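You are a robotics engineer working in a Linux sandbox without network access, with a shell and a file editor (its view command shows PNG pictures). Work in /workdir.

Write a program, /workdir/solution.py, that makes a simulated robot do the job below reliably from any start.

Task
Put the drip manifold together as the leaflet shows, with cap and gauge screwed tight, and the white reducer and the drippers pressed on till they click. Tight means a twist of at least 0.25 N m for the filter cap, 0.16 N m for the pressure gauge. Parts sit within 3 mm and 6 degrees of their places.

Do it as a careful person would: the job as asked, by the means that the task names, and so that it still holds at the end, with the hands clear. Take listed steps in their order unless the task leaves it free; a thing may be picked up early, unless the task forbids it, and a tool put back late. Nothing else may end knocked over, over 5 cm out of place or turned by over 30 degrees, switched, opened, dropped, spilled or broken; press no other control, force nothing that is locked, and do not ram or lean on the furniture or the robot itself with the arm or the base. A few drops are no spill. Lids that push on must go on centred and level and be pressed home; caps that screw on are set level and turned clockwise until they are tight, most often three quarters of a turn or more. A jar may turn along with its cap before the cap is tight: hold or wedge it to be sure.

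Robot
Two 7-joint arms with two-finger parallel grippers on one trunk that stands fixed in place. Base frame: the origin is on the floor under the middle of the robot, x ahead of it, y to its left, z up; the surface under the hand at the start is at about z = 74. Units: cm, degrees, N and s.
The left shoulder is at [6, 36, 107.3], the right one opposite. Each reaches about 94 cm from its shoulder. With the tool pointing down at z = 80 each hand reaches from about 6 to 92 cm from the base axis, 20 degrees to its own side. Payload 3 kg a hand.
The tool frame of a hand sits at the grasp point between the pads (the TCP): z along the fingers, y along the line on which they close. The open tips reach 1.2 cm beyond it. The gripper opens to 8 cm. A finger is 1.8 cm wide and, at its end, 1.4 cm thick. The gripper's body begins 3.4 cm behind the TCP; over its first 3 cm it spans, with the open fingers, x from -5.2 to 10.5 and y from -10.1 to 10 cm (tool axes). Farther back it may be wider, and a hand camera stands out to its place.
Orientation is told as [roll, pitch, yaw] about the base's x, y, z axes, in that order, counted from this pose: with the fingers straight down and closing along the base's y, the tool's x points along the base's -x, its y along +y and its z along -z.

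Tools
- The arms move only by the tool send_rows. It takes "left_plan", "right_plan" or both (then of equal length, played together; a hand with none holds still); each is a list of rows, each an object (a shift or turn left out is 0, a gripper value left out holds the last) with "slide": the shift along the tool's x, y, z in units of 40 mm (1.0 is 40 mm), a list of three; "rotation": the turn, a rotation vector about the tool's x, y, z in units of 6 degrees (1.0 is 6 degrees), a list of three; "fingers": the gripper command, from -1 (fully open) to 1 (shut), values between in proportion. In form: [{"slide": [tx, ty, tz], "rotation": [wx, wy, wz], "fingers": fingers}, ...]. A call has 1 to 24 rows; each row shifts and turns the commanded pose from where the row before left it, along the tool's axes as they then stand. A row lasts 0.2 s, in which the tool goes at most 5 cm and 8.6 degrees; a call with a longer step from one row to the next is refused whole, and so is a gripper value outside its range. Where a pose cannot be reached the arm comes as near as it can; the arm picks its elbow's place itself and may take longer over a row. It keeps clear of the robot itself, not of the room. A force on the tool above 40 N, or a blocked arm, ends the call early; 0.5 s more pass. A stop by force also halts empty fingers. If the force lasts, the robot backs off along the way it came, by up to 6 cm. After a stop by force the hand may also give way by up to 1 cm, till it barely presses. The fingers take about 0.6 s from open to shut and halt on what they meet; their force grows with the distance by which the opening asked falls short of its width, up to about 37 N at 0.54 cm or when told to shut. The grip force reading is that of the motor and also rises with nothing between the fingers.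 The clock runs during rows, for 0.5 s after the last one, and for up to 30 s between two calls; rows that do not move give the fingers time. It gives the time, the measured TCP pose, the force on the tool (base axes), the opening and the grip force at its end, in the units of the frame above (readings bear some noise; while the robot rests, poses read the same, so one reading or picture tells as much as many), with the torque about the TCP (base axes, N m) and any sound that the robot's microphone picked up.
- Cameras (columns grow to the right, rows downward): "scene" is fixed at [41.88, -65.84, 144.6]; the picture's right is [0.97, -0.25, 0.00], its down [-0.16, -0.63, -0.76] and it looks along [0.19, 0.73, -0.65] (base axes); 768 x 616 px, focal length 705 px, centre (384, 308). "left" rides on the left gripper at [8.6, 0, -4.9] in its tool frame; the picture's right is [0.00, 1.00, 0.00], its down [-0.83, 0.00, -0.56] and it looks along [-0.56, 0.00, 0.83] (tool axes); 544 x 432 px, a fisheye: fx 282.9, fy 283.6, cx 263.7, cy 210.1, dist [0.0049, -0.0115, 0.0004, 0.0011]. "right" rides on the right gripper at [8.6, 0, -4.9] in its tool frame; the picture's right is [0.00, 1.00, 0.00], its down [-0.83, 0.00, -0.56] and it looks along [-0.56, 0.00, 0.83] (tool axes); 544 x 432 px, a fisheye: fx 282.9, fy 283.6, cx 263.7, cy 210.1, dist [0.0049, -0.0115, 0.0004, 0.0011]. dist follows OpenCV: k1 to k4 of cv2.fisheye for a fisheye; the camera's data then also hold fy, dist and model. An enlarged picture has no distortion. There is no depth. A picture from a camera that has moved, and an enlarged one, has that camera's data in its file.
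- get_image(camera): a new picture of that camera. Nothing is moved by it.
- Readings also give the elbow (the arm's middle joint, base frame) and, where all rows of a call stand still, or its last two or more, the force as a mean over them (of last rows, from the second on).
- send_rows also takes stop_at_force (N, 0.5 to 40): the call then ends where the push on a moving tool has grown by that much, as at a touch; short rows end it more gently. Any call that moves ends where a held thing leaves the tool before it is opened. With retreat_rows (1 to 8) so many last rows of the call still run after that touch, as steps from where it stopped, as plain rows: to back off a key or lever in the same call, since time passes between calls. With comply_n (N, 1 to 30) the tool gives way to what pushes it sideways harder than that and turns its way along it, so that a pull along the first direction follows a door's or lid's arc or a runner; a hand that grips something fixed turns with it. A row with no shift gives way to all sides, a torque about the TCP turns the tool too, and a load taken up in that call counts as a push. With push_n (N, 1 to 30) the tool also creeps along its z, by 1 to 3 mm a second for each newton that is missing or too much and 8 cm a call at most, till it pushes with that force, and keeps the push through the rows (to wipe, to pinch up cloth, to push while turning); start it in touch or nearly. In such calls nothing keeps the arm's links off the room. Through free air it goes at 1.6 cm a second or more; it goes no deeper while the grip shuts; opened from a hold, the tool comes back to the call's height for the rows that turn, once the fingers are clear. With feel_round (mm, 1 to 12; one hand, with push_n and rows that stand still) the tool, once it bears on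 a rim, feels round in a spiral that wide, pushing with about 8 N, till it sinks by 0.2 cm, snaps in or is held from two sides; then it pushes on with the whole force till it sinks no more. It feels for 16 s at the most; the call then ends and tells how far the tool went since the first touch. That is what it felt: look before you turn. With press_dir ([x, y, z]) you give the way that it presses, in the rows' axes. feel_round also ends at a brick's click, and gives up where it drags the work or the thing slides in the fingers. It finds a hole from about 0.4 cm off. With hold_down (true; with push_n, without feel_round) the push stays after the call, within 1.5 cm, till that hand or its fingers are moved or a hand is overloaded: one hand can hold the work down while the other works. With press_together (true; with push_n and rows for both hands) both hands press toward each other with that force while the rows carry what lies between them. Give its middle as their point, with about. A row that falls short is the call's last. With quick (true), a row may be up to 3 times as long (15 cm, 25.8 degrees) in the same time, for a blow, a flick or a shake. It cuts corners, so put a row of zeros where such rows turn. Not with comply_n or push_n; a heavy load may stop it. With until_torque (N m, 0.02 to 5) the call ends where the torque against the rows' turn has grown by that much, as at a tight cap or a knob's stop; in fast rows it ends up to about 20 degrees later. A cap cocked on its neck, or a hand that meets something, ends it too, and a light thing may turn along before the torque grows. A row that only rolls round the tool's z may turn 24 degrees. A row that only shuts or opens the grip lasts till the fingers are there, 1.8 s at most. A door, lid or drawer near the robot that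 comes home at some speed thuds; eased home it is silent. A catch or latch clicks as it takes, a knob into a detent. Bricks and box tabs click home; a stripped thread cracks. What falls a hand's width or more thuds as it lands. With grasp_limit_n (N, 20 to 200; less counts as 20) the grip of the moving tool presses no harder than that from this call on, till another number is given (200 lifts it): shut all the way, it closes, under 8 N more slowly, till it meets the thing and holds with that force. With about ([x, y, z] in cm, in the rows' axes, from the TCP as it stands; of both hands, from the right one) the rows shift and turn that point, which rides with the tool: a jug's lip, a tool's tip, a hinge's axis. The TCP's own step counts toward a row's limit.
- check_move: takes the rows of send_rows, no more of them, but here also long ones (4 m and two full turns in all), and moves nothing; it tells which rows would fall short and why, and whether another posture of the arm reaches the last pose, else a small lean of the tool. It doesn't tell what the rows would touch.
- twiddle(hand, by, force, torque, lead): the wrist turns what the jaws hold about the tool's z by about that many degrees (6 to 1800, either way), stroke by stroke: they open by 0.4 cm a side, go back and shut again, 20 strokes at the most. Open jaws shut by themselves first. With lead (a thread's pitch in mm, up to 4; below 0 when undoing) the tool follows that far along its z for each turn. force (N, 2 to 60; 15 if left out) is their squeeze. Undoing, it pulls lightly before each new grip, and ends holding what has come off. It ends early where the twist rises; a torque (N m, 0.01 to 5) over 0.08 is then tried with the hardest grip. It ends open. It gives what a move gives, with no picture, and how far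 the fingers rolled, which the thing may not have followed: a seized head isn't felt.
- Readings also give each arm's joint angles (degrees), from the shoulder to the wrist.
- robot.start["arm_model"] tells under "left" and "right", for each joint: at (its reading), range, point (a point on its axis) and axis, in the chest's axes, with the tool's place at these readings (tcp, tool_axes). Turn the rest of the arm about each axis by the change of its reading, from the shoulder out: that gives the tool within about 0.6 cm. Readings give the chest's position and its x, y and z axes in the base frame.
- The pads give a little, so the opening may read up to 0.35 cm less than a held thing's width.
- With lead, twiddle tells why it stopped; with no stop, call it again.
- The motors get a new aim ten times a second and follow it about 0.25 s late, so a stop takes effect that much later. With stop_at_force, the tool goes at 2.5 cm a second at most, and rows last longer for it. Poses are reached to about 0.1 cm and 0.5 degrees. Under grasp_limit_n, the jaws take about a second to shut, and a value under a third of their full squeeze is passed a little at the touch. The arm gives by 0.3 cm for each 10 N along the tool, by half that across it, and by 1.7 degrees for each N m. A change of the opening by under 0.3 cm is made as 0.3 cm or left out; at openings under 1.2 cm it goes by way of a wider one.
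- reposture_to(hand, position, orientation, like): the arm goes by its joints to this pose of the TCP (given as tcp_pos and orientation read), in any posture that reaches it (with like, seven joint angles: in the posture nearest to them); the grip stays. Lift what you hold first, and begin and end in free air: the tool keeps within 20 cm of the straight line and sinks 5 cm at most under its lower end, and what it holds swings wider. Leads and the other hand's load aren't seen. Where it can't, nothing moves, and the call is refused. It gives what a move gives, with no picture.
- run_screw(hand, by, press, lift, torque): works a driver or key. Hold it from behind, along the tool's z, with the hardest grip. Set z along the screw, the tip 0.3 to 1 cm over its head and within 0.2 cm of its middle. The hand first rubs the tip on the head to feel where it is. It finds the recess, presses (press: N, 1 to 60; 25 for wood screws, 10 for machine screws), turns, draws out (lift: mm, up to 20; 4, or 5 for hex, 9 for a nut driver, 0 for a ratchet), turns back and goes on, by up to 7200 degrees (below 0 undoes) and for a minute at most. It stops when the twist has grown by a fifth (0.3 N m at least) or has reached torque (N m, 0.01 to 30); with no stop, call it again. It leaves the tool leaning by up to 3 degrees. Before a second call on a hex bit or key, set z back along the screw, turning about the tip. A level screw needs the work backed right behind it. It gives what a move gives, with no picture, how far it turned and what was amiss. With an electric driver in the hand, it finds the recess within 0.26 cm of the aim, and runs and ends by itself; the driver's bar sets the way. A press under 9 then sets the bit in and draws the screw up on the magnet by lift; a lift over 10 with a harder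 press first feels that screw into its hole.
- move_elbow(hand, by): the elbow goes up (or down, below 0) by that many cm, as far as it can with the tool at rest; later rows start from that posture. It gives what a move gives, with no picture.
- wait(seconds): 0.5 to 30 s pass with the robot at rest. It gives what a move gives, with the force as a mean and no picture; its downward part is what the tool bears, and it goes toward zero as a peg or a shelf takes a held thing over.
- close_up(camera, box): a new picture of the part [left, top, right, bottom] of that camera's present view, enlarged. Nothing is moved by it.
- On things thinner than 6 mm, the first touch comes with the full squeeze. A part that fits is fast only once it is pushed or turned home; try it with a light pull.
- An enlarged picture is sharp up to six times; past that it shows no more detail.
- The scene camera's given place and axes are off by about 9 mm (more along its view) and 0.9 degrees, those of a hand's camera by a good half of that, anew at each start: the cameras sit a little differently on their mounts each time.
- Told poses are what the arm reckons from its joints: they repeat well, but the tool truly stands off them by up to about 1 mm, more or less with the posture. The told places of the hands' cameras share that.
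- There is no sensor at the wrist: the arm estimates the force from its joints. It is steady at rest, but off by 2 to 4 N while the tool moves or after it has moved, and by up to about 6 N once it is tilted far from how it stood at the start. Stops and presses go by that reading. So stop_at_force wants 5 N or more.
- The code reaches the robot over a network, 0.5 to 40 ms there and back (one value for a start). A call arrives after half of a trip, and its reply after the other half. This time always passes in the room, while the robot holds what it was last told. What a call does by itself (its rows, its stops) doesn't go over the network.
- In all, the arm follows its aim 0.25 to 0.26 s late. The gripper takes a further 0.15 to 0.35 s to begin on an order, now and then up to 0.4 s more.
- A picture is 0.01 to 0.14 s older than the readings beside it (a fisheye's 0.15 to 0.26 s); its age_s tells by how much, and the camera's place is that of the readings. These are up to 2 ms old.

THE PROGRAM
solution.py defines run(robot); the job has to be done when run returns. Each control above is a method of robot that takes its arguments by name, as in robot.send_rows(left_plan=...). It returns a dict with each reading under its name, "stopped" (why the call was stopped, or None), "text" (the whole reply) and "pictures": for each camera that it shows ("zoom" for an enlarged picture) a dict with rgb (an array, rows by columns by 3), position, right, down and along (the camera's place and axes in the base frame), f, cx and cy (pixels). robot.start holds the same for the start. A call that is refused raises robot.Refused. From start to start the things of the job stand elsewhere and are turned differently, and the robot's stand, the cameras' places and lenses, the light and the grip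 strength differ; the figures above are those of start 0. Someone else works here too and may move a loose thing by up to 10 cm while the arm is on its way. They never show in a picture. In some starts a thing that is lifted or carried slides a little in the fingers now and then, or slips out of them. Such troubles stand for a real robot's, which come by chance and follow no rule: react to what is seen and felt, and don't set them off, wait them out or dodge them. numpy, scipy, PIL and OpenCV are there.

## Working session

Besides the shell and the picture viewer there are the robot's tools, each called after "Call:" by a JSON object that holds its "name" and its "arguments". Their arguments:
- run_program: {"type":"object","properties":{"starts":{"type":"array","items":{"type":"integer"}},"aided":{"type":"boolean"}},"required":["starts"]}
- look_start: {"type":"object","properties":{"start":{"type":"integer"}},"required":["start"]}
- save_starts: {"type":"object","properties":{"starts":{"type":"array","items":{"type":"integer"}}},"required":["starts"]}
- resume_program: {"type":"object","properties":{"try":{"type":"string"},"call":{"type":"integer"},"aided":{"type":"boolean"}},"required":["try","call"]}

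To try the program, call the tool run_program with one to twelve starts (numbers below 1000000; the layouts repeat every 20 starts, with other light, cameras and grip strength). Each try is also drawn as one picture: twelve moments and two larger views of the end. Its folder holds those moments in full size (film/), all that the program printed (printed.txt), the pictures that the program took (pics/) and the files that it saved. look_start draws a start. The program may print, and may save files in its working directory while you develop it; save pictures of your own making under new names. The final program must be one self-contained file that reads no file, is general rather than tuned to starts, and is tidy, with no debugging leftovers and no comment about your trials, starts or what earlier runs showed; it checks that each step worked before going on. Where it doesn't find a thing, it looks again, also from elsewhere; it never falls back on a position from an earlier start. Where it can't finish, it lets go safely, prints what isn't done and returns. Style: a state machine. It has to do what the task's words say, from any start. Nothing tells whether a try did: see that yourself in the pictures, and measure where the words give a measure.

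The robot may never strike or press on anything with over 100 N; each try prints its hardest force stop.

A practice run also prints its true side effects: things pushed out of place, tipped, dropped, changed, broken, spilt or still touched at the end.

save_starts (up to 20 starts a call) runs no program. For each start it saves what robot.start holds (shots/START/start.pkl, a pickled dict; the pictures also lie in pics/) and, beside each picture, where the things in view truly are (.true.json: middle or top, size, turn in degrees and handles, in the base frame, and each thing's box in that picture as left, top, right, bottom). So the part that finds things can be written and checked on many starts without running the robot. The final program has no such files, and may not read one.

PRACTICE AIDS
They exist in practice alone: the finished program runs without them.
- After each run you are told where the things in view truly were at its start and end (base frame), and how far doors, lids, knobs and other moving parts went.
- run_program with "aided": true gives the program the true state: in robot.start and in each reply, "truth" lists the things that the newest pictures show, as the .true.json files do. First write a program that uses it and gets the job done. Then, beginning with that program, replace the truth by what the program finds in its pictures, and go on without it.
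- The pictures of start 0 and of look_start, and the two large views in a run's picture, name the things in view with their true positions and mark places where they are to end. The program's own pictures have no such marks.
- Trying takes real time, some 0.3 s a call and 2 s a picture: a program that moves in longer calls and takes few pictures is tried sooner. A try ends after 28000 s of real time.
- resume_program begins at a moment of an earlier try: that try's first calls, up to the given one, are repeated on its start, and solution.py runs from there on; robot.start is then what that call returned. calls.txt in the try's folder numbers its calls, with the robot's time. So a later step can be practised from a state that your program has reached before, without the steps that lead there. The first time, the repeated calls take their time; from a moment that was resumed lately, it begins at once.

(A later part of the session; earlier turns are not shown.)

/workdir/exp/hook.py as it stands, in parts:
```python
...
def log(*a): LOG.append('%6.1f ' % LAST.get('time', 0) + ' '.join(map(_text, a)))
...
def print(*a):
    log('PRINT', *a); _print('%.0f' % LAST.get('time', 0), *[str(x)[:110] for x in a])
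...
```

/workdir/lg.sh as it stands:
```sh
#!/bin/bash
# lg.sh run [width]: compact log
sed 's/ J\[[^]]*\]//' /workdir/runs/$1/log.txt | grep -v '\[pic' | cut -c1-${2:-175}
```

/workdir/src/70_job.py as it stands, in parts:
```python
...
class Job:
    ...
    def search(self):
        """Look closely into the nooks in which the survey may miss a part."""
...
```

View /workdir/v/a.png

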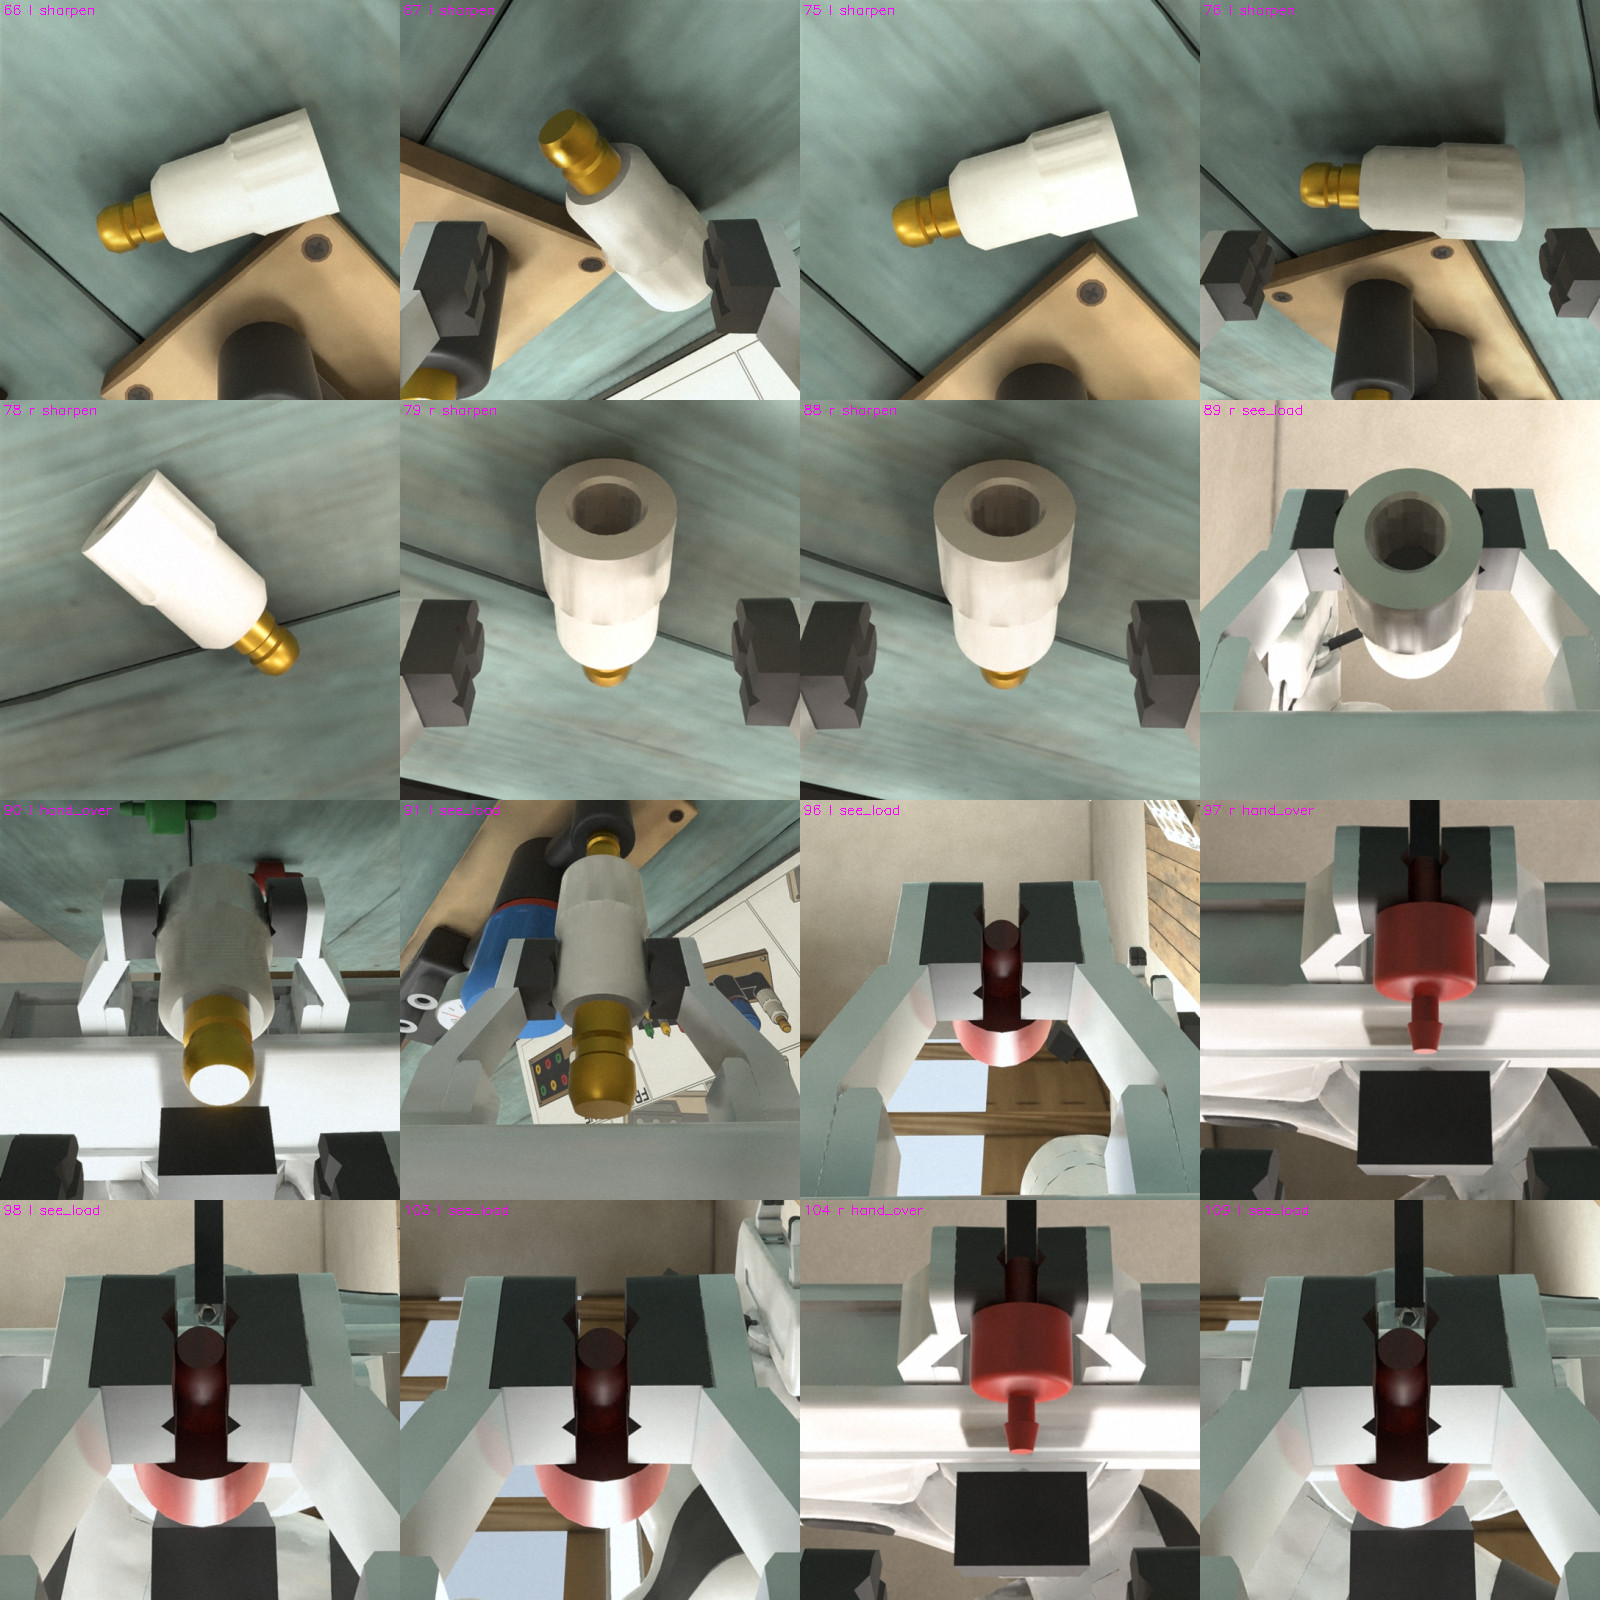

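```bash
cd /workdir && cat > around.py <<'E'
import sys,re
run=sys.argv[1]; before=int(sys.argv[2]); pat=sys.argv[3] if len(sys.argv)>3 else 'trouble'
L=[re.sub(r' J\[[^]]*\]','',l.rstrip())[:190].replace('np.float64','') for l in open(f'/workdir/runs/{run}/log.txt') if 'found' not in l]
last=-1
for i,l in enumerate(L):
    if 'PRINT' in l and re.search(pat,l):
        print('-----'); print('\n'.join(L[max(last+1,i-before):i+1])); last=i
E
python3 around.py 026_start110 16 reducer; python3 around.py 026_start115 22 'reducer|SET_DOWN|HAND_OVER|BRING'
```

```text
-----
 514.2 move L [63.03 50.05 97.84] y-0 t-0 F[ 0.5 -0.4  0. ] M[ 0.12 -0.15 -0.01] w7.99  OFF 0.17 0.4
 517.7 move R [ 50.52 -18.18  87.38] y-8 t15 F[ 0.5 -0.4  1. ] M[ 0.06  0.11 -0.18] w8.00
   [pic 54 right look<look<run]
   [pic 55 right zoom<sharpen<look]
 517.7 sharpen 0.81 [ 0.    0.02 -0.02] turn 1.2 [ 50.24 -18.17  75.37] [ 1.   -0.01 -0.05]
 517.7 planned reducer HAND_OVER right c0.3 [ 47.84 -18.15  75.49] y-0 t0 l0 w5.20 span3.20 seat left t0 c0.1 n1
 517.7 == PICK reducer
 520.5 move R [ 47.83 -18.13  78.97] y-0 t-0 F[ 0.8 -1.1 -0.5] M[ 0.1   0.23 -0.18] w5.20
   [pic 56 right zoom<sharpen<pick]
 520.5 sharpen 0.88 [-0.02 -0.01 -0.  ] turn 1.3 [ 50.21 -18.18  75.37] [ 1.   -0.   -0.07]
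 521.7 move R [ 47.79 -18.21  78.38] y-0 t-0 F[-0.2 -0.8 -0.3] M[ 0.17  0.11 -0.07] w5.20
 524.2 feel R [ 47.83 -18.18  75.5 ] y-0 t0 F[-0.8  0.1  0.5] M[ 0.1   0.1  -0.19] w5.20 short 0.02
 526.1 grip 0.0 R [ 47.82 -18.18  75.5 ] y-0 t0 F[-1.   0.   0.5] M[ 0.12  0.1  -0.2 ] w3.12
 527.8 move R [ 47.81 -18.23  78.97] y-0 t0 F[ 1.3 -0.9 -0.4] M[ 0.08  0.35 -0.17] w2.63 stopped in row 7 (right hand): the held thing left the tool; the commanded pose is now the measured o
 527.8 == HAND_OVER reducer
 532.3 move R [48.01  0.02 80.92] y90 t-47 F[ 0.2 -1.3 -1. ] M[0.2  0.01 0.04] w0.00
 532.3 PRINT trouble in HAND_OVER: the reducer slipped out of the fingers
-----
 451.0 move R [79.01 -4.16 85.97] y118 t0 F[-0.8 -1.2 -2.7] M[ 0.09 -0.21 -0.13] w4.94
   [pic 43 right zoom<check<run]
 451.0 check 0.94 [-0.04  0.01 -0.04] lean 1.7
 451.0 == CHOOSE reducer
 451.0 chosen reducer SET_DOWN left c0.7 [76.85 37.57 75.45] y50 t0 l0 w4.20 span2.80
 451.0 == LOOK reducer
 456.3 move R [ 62.9  -50.02  97.96] y0 t-0 F[-1.  -0.7 -0.7] M[ 0.   -0.18 -0.18] w7.94
 460.0 move L [77.13 38.05 87.36] y61 t15 F[1.  0.2 0.6] M[-0.14  0.21 -0.01] w7.97
   [pic 44 left look<look<run]
   [pic 45 left zoom<sharpen<look]
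 460.0 sharpen 0.81 [-0.01  0.01  0.  ] turn 0.2 [76.92 37.77 75.41] [ 0.64  0.77 -0.05]
 460.0 planned reducer SET_DOWN left c0.6 [76.86 37.69 75.42] y-130 t0 l0 w4.20 span2.80
 460.0 == PICK reducer
 467.8 move L [76.86 37.7  78.95] y-130 t-0 F[ 1.4 -0.2  2.1] M[-0.02  0.19 -0.04] w4.22
   [pic 46 left zoom<sharpen<pick]
 467.8 sharpen 0.80 [-0.09 -0.12 -0.  ] turn 1.6 [76.83 37.64 75.41] [ 0.64  0.77 -0.03]
 469.1 move L [76.83 37.54 78.31] y-130 t-0 F[-0.3  0.1  0.3] M[-0.01  0.02 -0.07] w4.22
 471.6 feel L [76.83 37.6  75.35] y-130 t-0 F[-1.  -0.9  2.4] M[ 0.05 -0.03 -0.07] w4.22 short 0.10
 473.1 grip 0.0 L [76.83 37.6  75.34] y-130 t-0 F[-0.9 -1.   2.4] M[ 0.05 -0.02 -0.07] w2.69
 474.5 move L [76.81 37.55 78.73] y-130 t0 F[-0.9 -1.1  1.6] M[ 0.09 -0.02 -0.13] w1.52 stopped in row 6 (left hand): the held thing left the tool; the commanded pose is now the measured one
 474.5 == SET_DOWN reducer
 478.3 move L [61.95  3.01 76.92] y180 t-1 F[-0.1  1.   0.9] M[-0.22  0.04 -0.04] w0.00
 478.3 PRINT trouble in SET_DOWN: the reducer slipped out of the fingers
-----
 655.1 == CHECK red dripper
 657.3 move R [81.25 -9.46 85.23] y55 t-9 F[-1.9  0.4 -2.3] M[-0.07 -0.41 -0.17] w2.80
   [pic 69 right zoom<check<run]
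 657.3 check 1.03 [ 0.03  0.06 -0.03] lean 0.3
 657.3 == CHOOSE red dripper
 657.3 chosen red dripper SET_DOWN right c4.8 [ 77.59 -42.18  75.34] y91 t-0 l-0 w5.74 span3.91
 657.3 == LOOK red dripper
 672.4 move R [ 77.64 -41.15  86.92] y85 t15 F[-1.3  0.7 -1.1] M[-0.15 -0.15 -0.02] w8.00
   [pic 70 right look<look<run]
   [pic 71 right zoom<sharpen<look]
 672.4 sharpen 0.95 [-0.   -0.03 -0.02] turn 1.5 [ 77.6  -41.63  75.02] [ 0.95 -0.3   0.03]
 672.4 planned red dripper SET_DOWN right c4.8 [ 77.61 -42.23  75.34] y91 t-0 l-0 w5.74 span3.91
 672.4 == PICK red dripper
 675.4 move R [ 77.59 -42.2   78.84] y91 t0 F[-0.6 -0.9 -0.2] M[ 0.05 -0.31  0.05] w5.70
   [pic 72 right zoom<sharpen<pick]
 675.4 sharpen 1.00 [-0.02  0.08 -0.04] turn 1.5 [ 77.58 -41.55  74.98] [ 0.96 -0.29  0.01]
 676.7 move R [ 77.57 -42.1   78.23] y91 t0 F[ 0.1 -0.8 -0.2] M[-0.1  -0.12  0.01] w5.70
 679.2 feel R [ 77.61 -42.12  75.29] y91 t0 F[-0.3 -1.4  0.2] M[ 0.04 -0.14  0.08] w5.70 short 0.06
 680.8 grip 0.0 R [ 77.61 -42.12  75.29] y91 t0 F[ 0.  -1.3  0.2] M[ 0.01 -0.11  0.08] w3.74
 682.9 move R [ 77.59 -42.1   78.77] y91 t0 F[-1.6  0.1 -2.3] M[-0.08 -0.25 -0.07] w3.74
 682.9 == SET_DOWN red dripper
 685.4 move R [ 67.35 -18.55  80.85] y102 t-0 F[ 0.8 -1.1 -0.3] M[-0.01 -0.29 -0.07] w1.94 stopped in row 9 (right hand): the held thing left the tool; the commanded pose is now the measured
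 685.4 PRINT trouble in SET_DOWN: stopped in row 9 (right hand): the held thing left the tool; the commanded pose is now the measured one
-----
 760.7 move L [60.1  -5.27 78.92] y-20 t-0 F[-0.8 -0.6  1. ] M[-0.01 -0.1  -0.06] w2.80
   [pic 84 left zoom<sharpen<pick]
 760.7 sharpen 1.00 [ 0.05  0.02 -0.05] turn 0.4 [61.78 -5.83 74.9 ] [ 0.94 -0.34  0.01]
 761.9 move L [60.21 -5.2  78.27] y-20 t-0 F[0.3 0.2 1.5] M[-0.09  0.    0.02] w2.80
 764.5 feel L [60.18 -5.27 75.33] y-20 t0 F[ 0.1 -0.7  1.4] M[-0.05  0.1   0.  ] w2.80 short 0.03
 766.2 grip 0.0 L [60.18 -5.26 75.33] y-20 t0 F[ 0.1 -0.8  1.4] M[-0.06  0.1  -0.01] w0.66
 768.4 move L [60.18 -5.27 78.79] y-20 t0 F[-0.2 -0.5  1.1] M[-0.03  0.01 -0.13] w0.66
 768.4 == HAND_OVER red dripper
 772.5 move L [47.98 -0.02 81.  ] y-90 t-45 F[ 3.6 -1.4  1.8] M[ 0.14  0.37 -0.42] w0.67
   [pic 85 left zoom<see_load<hand_over]
 772.5   in hand fits [(0.91), (0.85), (0.15), (1.0), (0.87)]
 772.5 in hand 1.00 [-0.51 -0.    0.75] turn 29.9 [-2.22 -0.    1.17] [-0.87  0.    0.49]
 775.0 grip 3.4 R [ 63.12 -49.94  98.08] y0 t-0 F[ 0.1 -0.2 -0.7] M[-0.14 -0.03 -0.14] w3.37
 780.0 move R [ 48.13 -10.75  84.08] y90 t-74 F[ 0.7 -1.2  1.3] M[-0.16 -0.19 -0.08] w3.37
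 781.3 move R [48.03 -7.35 83.11] y90 t-74 F[ 0.4 -1.3  0.2] M[ 0.13 -0.24 -0.06] w3.37
   [pic 86 right zoom<hand_over<run]
 781.3 by taker 0.53 [0.01 0.21 0.08] turn 0.7
 782.7 move R [48.05 -5.15 82.65] y91 t-74 F[ 1.8  0.2 -0.5] M[ 0.01 -0.1   0.11] w3.37
 784.0 feel R [48.12 -4.96 82.63] y91 t-74 F[-0.3  0.5  0.1] M[-0.16 -0.03 -0.14] w3.37 short 2.20 stopped in row 3 (right hand): the force on the tool changed by as muc
 785.2 feel R [48.07 -4.75 82.59] y91 t-74 F[-0.8  0.   6. ] M[-0.43 -0.38 -0.33] w3.37 short 1.98 stopped in row 4 (right hand): the force on the tool changed by as muc
 786.5 feel R [48.09 -4.55 82.59] y91 t-74 F[0.5 0.5 3.9] M[-0.42 -0.29 -0.13] w3.37 short 1.80 stopped in row 3 (right hand): the force on the tool changed by as muc
 787.7 feel R [48.11 -4.55 82.52] y90 t-74 F[0.3 0.  4.5] M[-0.47 -0.23 -0.07] w3.37 short 1.77 stopped in row 4 (right hand): the force on the tool changed by as muc
 787.7 PRINT trouble in HAND_OVER: the hands met before the red dripper was between the fingers
-----
1146.5 move L [51.44 -6.05 78.24] y-0 t-0 F[ 0.3 -0.4  2.2] M[ 0.    0.13 -0.09] w2.78
1149.0 feel L [51.41 -6.02 75.25] y-0 t-0 F[ 0.8 -0.5  1.6] M[ 0.04  0.28 -0.13] w2.78 short 0.10
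1151.0 grip 0.0 L [51.41 -6.03 75.28] y-0 t0 F[-0.6 -0.6  1.1] M[ 0.03  0.14 -0.2 ] w0.65
1153.1 move L [51.4  -6.03 78.79] y-0 t0 F[ 0.7 -1.2  1.5] M[ 0.06  0.2  -0.14] w0.65
1153.1 == HAND_OVER yellow dripper
1157.7 move L [48.03  0.07 80.97] y-90 t-45 F[ 2.  -1.9  1.7] M[ 0.14  0.21 -0.34] w0.65
   [pic 117 left zoom<see_load<hand_over]
1157.7   in hand fits [(0.85), (1.0), (0.06), (0.92), (0.5)]
1157.7 in hand 1.00 [-0.93 -0.02  0.95] turn 21.5 [-2.69 -0.01  1.31] [-0.93  0.    0.36]
1162.6 move R [ 48.08 -10.65  85.28] y90 t-66 F[ 1.1 -0.3  0.3] M[ 0.15 -0.19  0.05] w3.37
1163.9 move R [48.   -7.53 83.94] y90 t-66 F[ 0.1 -0.3  1.8] M[-0.35 -0.27 -0.17] w3.37
   [pic 118 right zoom<hand_over<run]
1163.9 by taker 0.46 [ 0.03  0.24 -0.13] turn 3.1
1166.0 move R [48.16 -5.37 82.88] y90 t-69 F[1.  0.1 1. ] M[-0.09 -0.24 -0.07] w3.37
1168.3 feel R [48.04 -3.19 82.02] y90 t-69 F[ 0.5 -0.7  0.8] M[ 0.08 -0.28 -0.11] w3.37 short 0.05
1170.1 grip 0.0 R [48.02 -3.19 82.02] y91 t-69 F[ 0.1 -0.6  0.7] M[-0.05 -0.36 -0.21] w1.87
1171.2 grip 2.9 L [48.03  0.06 80.96] y-90 t-45 F[ 2.  -1.5  0.9] M[ 0.04  0.22 -0.29] w2.87
1173.8 move L [48.02  5.68 86.61] y-90 t-45 F[ 1.1 -1.6  2.4] M[ 0.23  0.16 -0.19] w2.87
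1178.3 move L [63.   49.98 98.  ] y-0 t0 F[-0.2 -1.2  0.6] M[ 0.08 -0.03 -0.07] w8.00
1180.8 untwist L [63.05 49.95 97.97] y0 t0 F[ 0.9 -0.5  0.9] M[ 0.01  0.13 -0.2 ] w8.00
1180.8 == BRING yellow dripper
1184.3 move R [ 76.55 -12.25  83.97] y38 t-3 F[ 4.7 -6.2  9.3] M[-0.09 -0.22 -0.18] w1.88 stopped in row 15 (right hand): the force on the tool passed its limit at 56 N (the readings are fro
1184.3 PRINT trouble in BRING: stopped in row 15 (right hand): the force on the tool passed its limit at 56 N (the readings are from after the stop); the commanded pose is now the measured o
```

```bash
cd /workdir && python3 around.py 026_start107 26 'HAND_OVER'; python3 around.py 026_start105 22 'yellow'
```

```text
-----
 965.7 sharpen 1.00 [-0.01  0.01  0.03] turn 0.7 [53.62 -6.18 75.04] [ 0.97 -0.23 -0.  ]
 965.7 planned yellow dripper HAND_OVER left c2.1 [51.95 -5.79 75.34] y-13 t0 l0 w2.78 span0.78 seat right t0 c1.1 n1
 965.7 == PICK yellow dripper
 968.0 move L [51.93 -5.82 78.82] y-13 t0 F[-0.4  0.8 -0.7] M[ 0.02 -0.02 -0.01] w4.45
 968.7 grip 2.8 L [51.93 -5.82 78.82] y-13 t0 F[-0.4  0.9 -0.7] M[ 0.01 -0.03 -0.02] w3.15
   [pic 91 left zoom<sharpen<pick]
 968.7 sharpen 1.00 [ 0.03 -0.01 -0.08] turn 0.6 [53.65 -6.19 74.96] [ 0.97 -0.23  0.  ]
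 970.0 move L [51.97 -5.82 78.28] y-13 t0 F[-0.3 -0.2 -0.7] M[ 0.13  0.05 -0.05] w2.75
 972.5 feel L [51.96 -5.81 75.34] y-13 t0 F[-0.6  0.8  0.9] M[ 0.1  -0.01  0.14] w2.75 short 0.02
 974.4 grip 0.0 L [51.97 -5.81 75.32] y-13 t0 F[-0.5  0.8  0.9] M[0.1  0.   0.13] w0.65
 976.5 move L [51.98 -5.79 78.84] y-13 t0 F[0.4 0.  0.3] M[ 0.03  0.05 -0.03] w0.65
 976.5 == HAND_OVER yellow dripper
 980.6 move L [48.03 -0.03 80.91] y-90 t-45 F[1.5 0.2 1.4] M[ 0.22  0.25 -0.01] w0.65
   [pic 92 left zoom<see_load<hand_over]
 980.6   in hand fits [(0.44), (0.07), (0.09), (0.47), (0.06)]
 980.6 in hand 0.47 [-0.82  0.02  0.21] turn 30.5 [-2.54  0.03  0.57] [-0.87  0.    0.5 ]
 984.5 grip 3.4 R [ 62.95 -50.02  98.06] y-0 t-0 F[ 0.1 -0.1 -0.4] M[-0.14 -0.11 -0.01] w3.29
 989.5 move R [ 48.11 -10.53  84.51] y90 t-75 F[-3.9 -2.2 -1.5] M[ 0.45 -0.22 -0.44] w3.29
 990.8 move R [48.07 -7.2  83.62] y90 t-75 F[-4.6 -2.3 -0.8] M[ 0.32 -0.3  -0.5 ] w3.29
   [pic 93 right zoom<hand_over<run]
 990.8 by taker 0.51 [-0.05  0.39 -0.25] turn 1.3
 992.4 move R [48.04 -5.16 82.93] y90 t-76 F[-4.5 -1.2 -0.8] M[ 0.26 -0.23 -0.47] w3.29 stopped in row 6 (right hand): the force on the tool passed its limit at 40 N (the readings are from a
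 993.5 move R [48.08 -4.89 82.87] y90 t-76 F[-4.9 -2.6  3.1] M[-0.27 -0.26 -0.49] w3.29
 994.8 feel R [48.14 -4.71 82.85] y90 t-76 F[-5.1 -2.   1.1] M[-0.1  -0.27 -0.55] w3.29 short 2.30 stopped in row 3 (right hand): the force on the tool changed by as muc
 996.0 feel R [48.07 -4.48 82.83] y90 t-75 F[-6.4 -1.6  4.2] M[-0.24 -0.07 -0.66] w3.29 short 2.07 stopped in row 3 (right hand): the force on the tool changed by as muc
 996.9 feel R [48.03 -4.53 82.84] y90 t-75 F[-6.  -1.4  3. ] M[-0.07 -0.19 -0.49] w3.29 short 2.12 stopped in row 2 (right hand): the force on the tool changed by as muc
 996.9 PRINT trouble in HAND_OVER: the hands met before the yellow dripper was between the fingers
-----
 996.9 == RECOVER yellow dripper
 997.6 grip 0.0 L [48.   -0.03 80.92] y-90 t-45 F[ 0.9 -0.1  0. ] M[ 0.33  0.11 -0.03] w0.65
1004.6 move R [ 63.04 -49.92  97.98] y0 t-0 F[ 0.1  1.3 -0.7] M[-0.22  0.06  0.04] w3.29
1006.1 grip 8.0 R [ 63.08 -49.95  98.  ] y0 t-0 F[-0.9  0.1 -1.1] M[-0.02 -0.12  0.06] w7.99
1012.4 move L [63.02 49.98 97.97] y-0 t-0 F[-0.9 -0.3  0.4] M[ 0.16 -0.22 -0.08] w0.65
1015.1 untwist L [62.99 49.95 97.97] y-0 t0 F[-0.6 -0.9  0.7] M[ 0.18 -0.09 -0.18] w0.65
1015.1 == HAND_OVER yellow dripper
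1019.8 move L [48.17 -0.03 83.08] y-90 t-60 F[-0.2  0.9  1.5] M[0.21 0.26 0.14] w0.65  OFF 0.19 0.3
   [pic 94 left zoom<see_load<hand_over]
1019.8   in hand fits [(0.34), (0.25), (0.5), (0.38)]
1019.8 in hand 0.50 [-0.65 -0.01  0.95] turn 18.3 [-3.19  0.02  1.52] [-0.98  0.    0.2 ]
1024.5 move R [48.21 -8.7  91.64] y90 t-42 F[-2.7 -1.2 -2.1] M[ 0.33 -0.32 -0.18] w3.29
1025.8 move R [48.17 -6.32 88.91] y90 t-42 F[-2.9 -1.3 -0.9] M[ 0.13 -0.35 -0.19] w3.29
   [pic 95 right zoom<hand_over<run]
1025.8 by taker 0.44 [ 0.04  0.06 -0.31] turn 6.1
1027.8 move R [48.27 -5.17 86.89] y90 t-48 F[-2.5 -0.9 -0.5] M[ 0.11 -0.22 -0.04] w3.29
1030.2 feel R [48.24 -3.36 85.24] y90 t-48 F[-2.3 -0.9  0.5] M[ 0.17 -0.26 -0.11] w3.29 short 0.03
1032.5 grip 0.0 R [48.27 -3.44 85.27] y90 t-48 F[-3.8 -1.1 -0.9] M[ 0.14 -0.25 -0.25] w0.00
1033.6 grip 3.4 R [48.27 -3.33 85.21] y90 t-48 F[-3.9 -1.4 -2. ] M[ 0.33 -0.31 -0.27] w3.40
1033.6 PRINT trouble in HAND_OVER: the other hand missed the yellow dripper
-----
1033.6 == RECOVER yellow dripper
1034.3 grip 0.0 L [48.2  -0.03 83.05] y-90 t-60 F[1.9 0.3 0.8] M[ 0.16  0.23 -0.08] w0.67
1041.0 move R [ 62.92 -49.95  98.22] y-0 t-0 F[-1.7  0.3 -0.1] M[-0.02 -0.25  0.04] w7.99  OFF 0.24 0.4
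1047.5 move L [63.08 49.99 97.87] y-0 t0 F[-0.3  0.2  0.4] M[ 0.06 -0.07 -0.05] w0.67  OFF 0.15 0.1
1047.5 == HAND_OVER yellow dripper
1052.0 move L [47.92 -0.02 82.16] y-90 t-51 F[ 0.5 -0.2  1.5] M[0.21 0.29 0.15] w0.67  OFF 0.18 0.2
   [pic 96 left zoom<see_load<hand_over]
1052.0   in hand fits [(0.67), (0.5), (0.18), (0.62)]
1052.0 in hand 0.70 [-0.1  -0.01 -0.01] turn 3.3 [-3.29  0.01  1.51] [-0.97 -0.    0.26]
1056.8 move R [ 47.9  -10.27  88.84] y90 t-54 F[-3.2 -2.3 -0.4] M[ 0.31 -0.43 -0.16] w3.29
1058.2 move R [47.85 -7.4  86.82] y90 t-54 F[-3.5 -2.   0.7] M[ 0.19 -0.36 -0.21] w3.29
   [pic 97 right zoom<hand_over<run]
1058.2 by taker 0.43 [ 0.06  0.07 -0.38] turn 5.1
1060.1 move R [48.03 -5.89 84.96] y90 t-59 F[-3.  -1.1 -1.1] M[ 0.17 -0.24 -0.22] w3.29
1062.5 feel R [47.98 -3.85 83.73] y90 t-59 F[-3.6 -2.1 -1.3] M[ 0.34 -0.32 -0.21] w3.29 short 0.08
1064.6 grip 0.0 R [48.   -3.81 83.75] y90 t-59 F[-3.3 -3.1 -1.6] M[ 0.36 -0.32 -0.2 ] w0.00
1065.7 grip 3.4 R [48.   -3.81 83.75] y90 t-59 F[-3.2 -1.8 -1.1] M[ 0.28 -0.34 -0.19] w3.40
1065.7 PRINT trouble in HAND_OVER: the other hand missed the yellow dripper
-----
1315.4 == HAND_OVER yellow dripper
1320.2 move L [48.    0.01 80.96] y-90 t-49 F[-0.5  0.3 -0.2] M[ 0.11 -0.11  0.15] w0.68
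   [pic 153 left zoom<see_load<hand_over]
1320.2   in hand fits [(0.41), (0.67), (0.09), (0.67), (0.09)]
1320.2 in hand 0.67 [-1.09 -0.    0.99] turn 20.6 [-2.79 -0.    1.29] [-0.94 -0.    0.34]
1325.3 move R [ 48.16 -10.84  85.24] y90 t-69 F[ 0.  -1.7  1.1] M[-0.29  0.39  0.16] w3.40
1326.6 move R [48.01 -7.55 84.03] y90 t-69 F[ 0.5 -1.9  3. ] M[-0.38  0.48  0.24] w3.40
   [pic 154 right zoom<hand_over<run]
1326.6 by taker 0.19 [-0.28  0.02 -0.17] turn 1.4
   [pic 155 left zoom<see_load<hand_over]
1326.6   in hand fits [(1.0), (0.7), (1.0), (1.0), (0.53)]
1326.6 in hand 1.03 [ 0.03  0.   -0.01] turn 0.8 [-2.76  0.    1.28] [-0.94 -0.    0.33]
   [pic 156 right zoom<hand_over<run]
1326.6 by taker 0.20 [-0.28  0.03 -0.17] turn 1.4
   [pic 157 left zoom<see_load<hand_over]
1326.6   in hand fits [(1.0), (0.68), (1.0), (1.0), (0.53)]
1326.6 in hand 1.03 [ 0.02  0.01 -0.  ] turn 0.3 [-2.76  0.    1.28] [-0.94 -0.    0.33]
   [pic 158 right zoom<hand_over<run]
1326.6 by taker 0.17 [-0.28  0.03 -0.15] turn 1.9
   [pic 159 left zoom<see_load<hand_over]
1326.6   in hand fits [(1.0), (0.68), (1.0), (1.0), (0.53)]
1326.6 in hand 1.03 [ 0.02  0.   -0.01] turn 0.4 [-2.75  0.01  1.28] [-0.94 -0.    0.33]
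1326.6 PRINT trouble in HAND_OVER: the yellow dripper doesn't show to the other hand
```

```bash
cd /workdir && for s in 105 110 115; do echo "## $s"; ./lg.sh 026_start$s 150 | grep -E 'found reducer|reducer slipped|planned reducer|HEARD thud' ; done; ./lg.sh 026_start115 170 | awk '$1>682 && $1<760' | grep -v found; for r in 022_start2 023_start2; do cat runs/$r/printed.txt | head -20; done
```

```text
## 105
  44.6   found reducer 0.73 [81.74 18.55 75.47] [-0.92  0.4  -0.04]
 169.3   found reducer 0.90 [82.23 18.47 75.36] [-0.92  0.39 -0.01]
 193.8   found reducer 0.90 [82.15 18.61 75.38] [-0.92  0.38 -0.02]
 228.1   found reducer 0.86 [81.98 18.5  75.44] [-0.92  0.38 -0.01]
 238.4   found reducer 0.95 [82.17 18.62 75.38] [-0.92  0.38 -0.01]
   HEARD thud at 278.6
 296.4   found reducer 0.85 [81.96 18.51 75.47] [-0.92  0.38 -0.02]
 699.7   found reducer 0.98 [81.82 18.69 75.43] [-0.92  0.37 -0.1 ]
 699.7 planned reducer SET_DOWN left c7.0 [80.09 19.85 75.86] y-55 t-1 l0 w5.00 span3.40 
 712.2 PRINT trouble in PICK: the reducer slipped out of the fingers
 730.1   found reducer 0.87 [83.53 19.19 75.48] [-0.9   0.43 -0.03]
 754.8   found reducer 0.96 [83.41 19.34 75.44] [-0.9   0.42 -0.06]
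 754.8 planned reducer SET_DOWN left c6.4 [83.39 19.33 75.44] y-114 t0 l0 w8.00 span7.24 
 788.2   found reducer 0.86 [49.54  5.98 75.36] [-0.86 -0.5   0.07]
 788.2 planned reducer HAND_OVER right c0.7 [51.75  7.19 75.44] y-151 t0 l0 w5.20 span3.20 seat left t0 c0.1 n1
 804.4 PRINT trouble in HAND_OVER: the reducer slipped out of the fingers
 823.3   found reducer 0.93 [50.04  6.03 75.52] [-0.88 -0.48 -0.05]
 840.4   found reducer 0.87 [49.72  6.1  75.36] [-0.86 -0.51  0.08]
 840.4 planned reducer HAND_OVER right c0.8 [51.91  7.32 75.41] y-151 t0 l0 w5.20 span3.20 seat left t0 c0.1 n1
## 110
  44.7   found reducer 0.91 [74.1  40.76 75.6 ] [-0.93  0.36 -0.02]
 480.6   found reducer 0.93 [74.2  40.65 75.34] [-0.93  0.36 -0.04]
 480.6 planned reducer SET_DOWN left c0.6 [74.31 40.63 75.36] y-21 t0 l0 w4.20 span2.80 
 517.7   found reducer 0.95 [ 50.23 -18.19  75.4 ] [ 1.   -0.01 -0.07]
 517.7 planned reducer HAND_OVER right c0.3 [ 47.84 -18.15  75.49] y-0 t0 l0 w5.20 span3.20 seat left t0 c0.1 n1
 532.3 PRINT trouble in HAND_OVER: the reducer slipped out of the fingers
 553.2   found reducer 0.86 [ 49.43 -17.69  75.5 ] [ 1.   -0.01 -0.04]
 569.3   found reducer 0.95 [ 49.46 -17.68  75.42] [ 1.   -0.01 -0.08]
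 569.3 planned reducer HAND_OVER right c0.5 [ 47.1  -17.64  75.61] y-1 t0 l0 w5.20 span3.20 seat left t0 c0.1 n1
## 115
  43.9   found reducer 0.99 [77.   37.66 75.37] [ 0.64  0.76 -0.07]
  63.4   found reducer 0.97 [76.88 37.65 75.37] [ 0.62  0.78 -0.06]
  94.3   found reducer 0.95 [76.91 37.65 75.44] [ 0.64  0.76 -0.09]
 460.0   found reducer 0.93 [76.93 37.76 75.41] [ 0.63  0.77 -0.06]
 460.0 planned reducer SET_DOWN left c0.6 [76.86 37.69 75.42] y-130 t0 l0 w4.20 span2.80 
 478.3 PRINT trouble in SET_DOWN: the reducer slipped out of the fingers
 500.0   found reducer 0.97 [76.86 37.53 75.5 ] [ 0.59  0.81 -0.06]
 516.8   found reducer 0.94 [76.88 37.61 75.41] [ 0.58  0.81 -0.06]
 516.8 planned reducer SET_DOWN left c0.6 [76.83 37.54 75.41] y54 t0 l0 w4.20 span2.80 
 546.3   found reducer 0.98 [62.12  2.92 75.39] [ 1.    0.   -0.06]
 546.3 planned reducer HAND_OVER right c1.5 [59.74  2.94 75.56] y0 t0 l0 w5.20 span3.20 seat left t0 c1.3 n1
 682.9 move R [ 77.59 -42.1   78.77] y91 t0 F[-1.6  0.1 -2.3] M[-0.08 -0.25 -0.07] w3.74  
 682.9 == SET_DOWN red dripper
 685.4 move R [ 67.35 -18.55  80.85] y102 t-0 F[ 0.8 -1.1 -0.3] M[-0.01 -0.29 -0.07] w1.94 stopped in row 9 (right hand): the held thing left the tool; the commanded pose
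 685.4 PRINT trouble in SET_DOWN: stopped in row 9 (right hand): the held thing left the tool; the commanded pose is now the measured one
 685.4 == RECOVER red dripper
 686.2 grip 0.0 R [ 67.34 -18.55  80.85] y102 t-0 F[ 0.5 -1.  -0.7] M[-0.07 -0.33  0.05] w0.00
 692.5 move R [ 63.03 -50.    98.  ] y-0 t0 F[-0.3 -1.6 -0.9] M[ 0.17 -0.34  0.06] w7.97  
 692.5 == SURVEY red dripper
 704.6 == MAP red dripper
 704.6 == CHOOSE red dripper
 704.6 chosen red dripper SET_DOWN right c4.9 [ 68.98 -22.77  75.35] y-2 t-0 l0 w3.92 span2.33 
 704.6 == LOOK red dripper
 722.9 move R [ 70.6  -22.56  86.97] y12 t15 F[-1.3 -1.  -1.9] M[ 0.   -0.38 -0.12] w7.97  
 722.9 sharpen 1.00 [-0.02  0.02 -0.01] turn 1.0 [ 70.05 -22.64  74.98] [-0.86 -0.5   0.  ]
 722.9 planned red dripper SET_DOWN right c5.1 [ 68.96 -22.75  75.35] y-2 t-0 l0 w3.91 span2.33 
 722.9 == PICK red dripper
 726.5 move R [ 69.02 -22.72  78.84] y-2 t-0 F[-1.8  0.1 -0.2] M[-0.14 -0.33 -0.08] w3.96  
 726.5 sharpen 1.00 [ 0.05 -0.04 -0.03] turn 0.0 [ 70.09 -22.68  74.96] [-0.86 -0.5   0.  ]
 727.7 move R [ 69.   -22.86  78.27] y-2 t-0 F[-1.4  0.7 -0.1] M[-0.12 -0.23 -0.07] w3.96  
 730.3 feel R [ 69.05 -22.84  75.32] y-2 t-0 F[-0.8 -0.8 -1.7] M[-0.07 -0.27 -0.1 ] w3.96 short 0.07 
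 731.8 grip 0.0 R [ 69.05 -22.84  75.32] y-2 t-0 F[-0.9 -0.7 -1.7] M[-0.09 -0.29 -0.1 ] w1.92
 734.0 move R [ 68.99 -22.79  78.82] y-2 t-0 F[-0.9 -1.7 -1.7] M[ 0.03 -0.22 -0.16] w1.92  
 734.0 == SET_DOWN red dripper
 740.3 move R [62.95 -6.45 76.82] y147 t-0 F[-0.4 -0.7  1.4] M[ 0.09 -0.25 -0.06] w1.92  
 742.7 feel R [62.95 -6.46 75.33] y148 t-0 F[0.5 0.4 0.4] M[-0.05 -0.09  0.01] w1.92 short 0.04 
 744.6 grip 3.4 R [62.95 -6.46 75.32] y148 t-0 F[0.4 0.1 0.2] M[-0.02 -0.11  0.  ] w3.42
 746.7 move R [62.95 -6.51 79.79] y148 t-0 F[-0.2 -0.9 -2. ] M[-0.05 -0.16 -0.12] w3.42  
 746.7 == CHOOSE red dripper
 746.7 chosen red dripper HAND_OVER left c2.1 [60.27 -6.05 75.34] y0 t0 l0 w2.78 span0.78 seat right t0 c1.1 n1
 746.7 == LOOK red dripper
 753.2 move R [ 63.12 -49.93  98.07] y0 t-0 F[-0.7 -0.3 -1.2] M[ 0.02 -0.2  -0.14] w7.97  OFF 0.16 0.4
 757.7 move L [62.36 -6.12 87.02] y-7 t15 F[-0.2  0.8  2. ] M[-0.24 -0.01 -0.11] w8.00  
 757.7 sharpen 1.00 [-0.01  0.01 -0.03] turn 0.8 [61.74 -5.84 74.95] [ 0.94 -0.33 -0.  ]
 757.7 planned red dripper HAND_OVER left c2.1 [60.11 -5.27 75.34] y-20 t0 l0 w2.78 span0.78 seat right t0 c1.1 n1
 757.7 == PICK red dripper
found gauge [69.22 28.97 75.62] [ 0.01 -0.    1.  ] 0.93
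gauge t 13.1 [69.22, 28.98, 76.26] [0.2, 0.0, -0.1] F [1.5, -0.6, -0.1] M [0.13, 0.19, -0.09] w 4.12 32.1 
gauge in hand shift [-0.35  0.07  0.1 ] axis [-0.03  0.02  1.  ] 0.69
set t 21.2 [69.11, -9.23, 82.43] [0.1, -0.2, -44.9] F [-0.1, 0.6, -0.2] M [-0.05, 0.15, -0.11] w 4.12 32.1 {'stopped': "stopped in row 6 (left hand): the force on the tool changed by as much as was asked; the commanded pose now lies on the row's line, as far along as the tool got"}
turn 0 t 24.6 [68.95, -9.25, 82.09] [-0.1, 0.0, -134.7] F [-5.0, 3.6, 5.2] M [-0.02, 0.04, 0.05] w 4.12 32.0 
turn 1 t 34.0 [68.86, -9.33, 81.85] [-0.2, -0.2, -135.2] F [-8.0, 2.3, 4.1] M [0.11, 0.23, 0.0] w 4.12 32.4 
turn 2 t 43.7 [68.86, -9.34, 81.43] [-0.2, 0.0, -135.0] F [-9.5, 2.3, 5.0] M [-0.18, 0.1, -0.05] w 4.12 32.1 
turn 3 t 54.2 [68.92, -9.25, 81.11] [0.0, -0.1, -135.3] F [-2.6, 0.0, 4.2] M [0.18, 0.1, -0.04] w 4.09 32.3 
turn 4 t 63.3 [68.93, -9.27, 81.05] [-0.2, -0.1, -135.0] F [-5.9, 3.3, 4.4] M [-0.1, 0.13, -0.06] w 4.09 32.0 
turn 5 t 72.6 [68.9, -9.27, 80.73] [0.0, 0.0, -134.8] F [-6.5, 0.9, 6.1] M [0.17, 0.09, 0.01] w 4.09 32.1 
turn 6 t 81.2 [68.96, -9.26, 80.21] [0.2, 0.3, -65.2] F [0.7, 0.5, 0.0] M [0.02, 0.11, -0.42] w 2.32 31.4 {'stopped': 'stopped in row 4 (left hand): the torque grew by the amount asked; the commanded pose is now the measured one'}
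time: 81.2
left_tcp_pos: [68.96, -9.26, 80.21]
left_orientation: [0.2, 0.3, -65.2]
left_force: [0.7, 0.5, 0.0]
left_moment: [0.02, 0.11, -0.42]
left_grip_width: 2.32
left_gripper_force: 31.4
left_joint angles: [29.6, 63.4, 10.5, 59.1, -11.5, 58.5, -24.8]
left_elbow: [33.0, 18.89, 114.2]
start t 173.9 [54.94, -18.51, 75.33] [0.0, 0.3, -102.2] F [0.4, 1.2, 0.6] M [-0.15, 0.11, -0.09] w 0.64 31.8 
wait t 175.0 [54.94, -18.51, 75.33] [0.0, 0.3, -102.2] F [0.4, 1.2, 0.6] M [-0.14, 0.09, -0.09] w 0.64 32.2 
wait t 176.0 [54.93, -18.51, 75.33] [0.0, 0.3, -102.2] F [0.3, 1.2, 0.5] M [-0.14, 0.09, -0.1] w 0.64 31.9 
up t 176.8 [54.94, -18.51, 76.32] [0.1, 0.2, -102.2] F [-0.7, 0.6, -0.7] M [-0.16, 0.05, -0.14] w 0.64 32.2 
up t 177.7 [54.91, -18.55, 77.36] [0.0, 0.3, -102.2] F [-0.3, 1.8, -1.0] M [-0.17, -0.06, -0.18] w 0.64 31.4 
up t 178.7 [54.93, -18.54, 79.37] [0.1, 0.3, -102.2] F [0.7, -0.5, 0.0] M [0.05, 0.14, -0.09] w 0.64 31.9 
up t 179.7 [54.88, -18.52, 81.28] [0.0, 0.3, -102.2] F [0.3, 1.2, -0.8] M [-0.08, -0.02, -0.05] w 0.64 31.6 
up t 180.8 [54.85, -18.6, 84.32] [0.0, 0.3, -102.2] F [-0.3, -0.2, 0.1] M [-0.05, 0.11, -0.07] w 0.64 31.9 
up t 182.1 [54.87, -18.55, 87.33] [0.0, 0.3, -102.2] F [-1.0, 0.2, 0.6] M [-0.08, -0.06, -0.04] w 0.0 23.2 {'stopped': 'stopped in row 3 (left hand): the held thing left the tool; the commanded pose is now the measured one', 'heard': 'thud'}
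up t 183.4 [54.84, -18.58, 91.32] [0.0, 0.3, -102.2] F [1.7, 1.0, -0.3] M [0.01, 0.31, -0.03] w 0.0 23.0 
wait t 185.0 [54.85, -18.58, 91.33] [0.0, 0.3, -102.2] F [1.8, 1.2, -0.4] M [-0.01, 0.31, -0.03] w 0.0 22.6 
wait t 186.6 [54.85, -18.58, 91.33] [0.0, 0.3, -102.2] F [1.6, 1.1, -0.4] M [0.0, 0.29, -0.03] w 0.0 22.7 
wait t 188.1 [54.85, -18.58, 91.33] [0.0, 0.3, -102.2] F [1.7, 1.1, -0.3] M [0.01, 0.3, -0.03] w 0.0 23.4 
```

```bash
cd /workdir && ls runs/026_start110 runs/026_start110/film; grep -n -B3 -A3 -i 'left the tool' runs/026_start110/calls.txt | cut -c1-250 | head -60; head -5 runs/026_start110/calls.txt | cut -c1-300
```

```text
runs/026_start110:
calls.txt
film
film.png
log.txt
pics
printed.txt
shots.pkl
solution.py

runs/026_start110/film:
00_0s.png
01_45s.png
02_97s.png
03_141s.png
04_200s.png
05_253s.png
06_357s.png
07_442s.png
08_612s.png
09_846s.png
10_938s.png
11_1043s.png
1 2.4 s send_rows
2 2.4 s get_image
3 2.4 s get_image
4 5.4 s send_rows
5 5.4 s get_image
```

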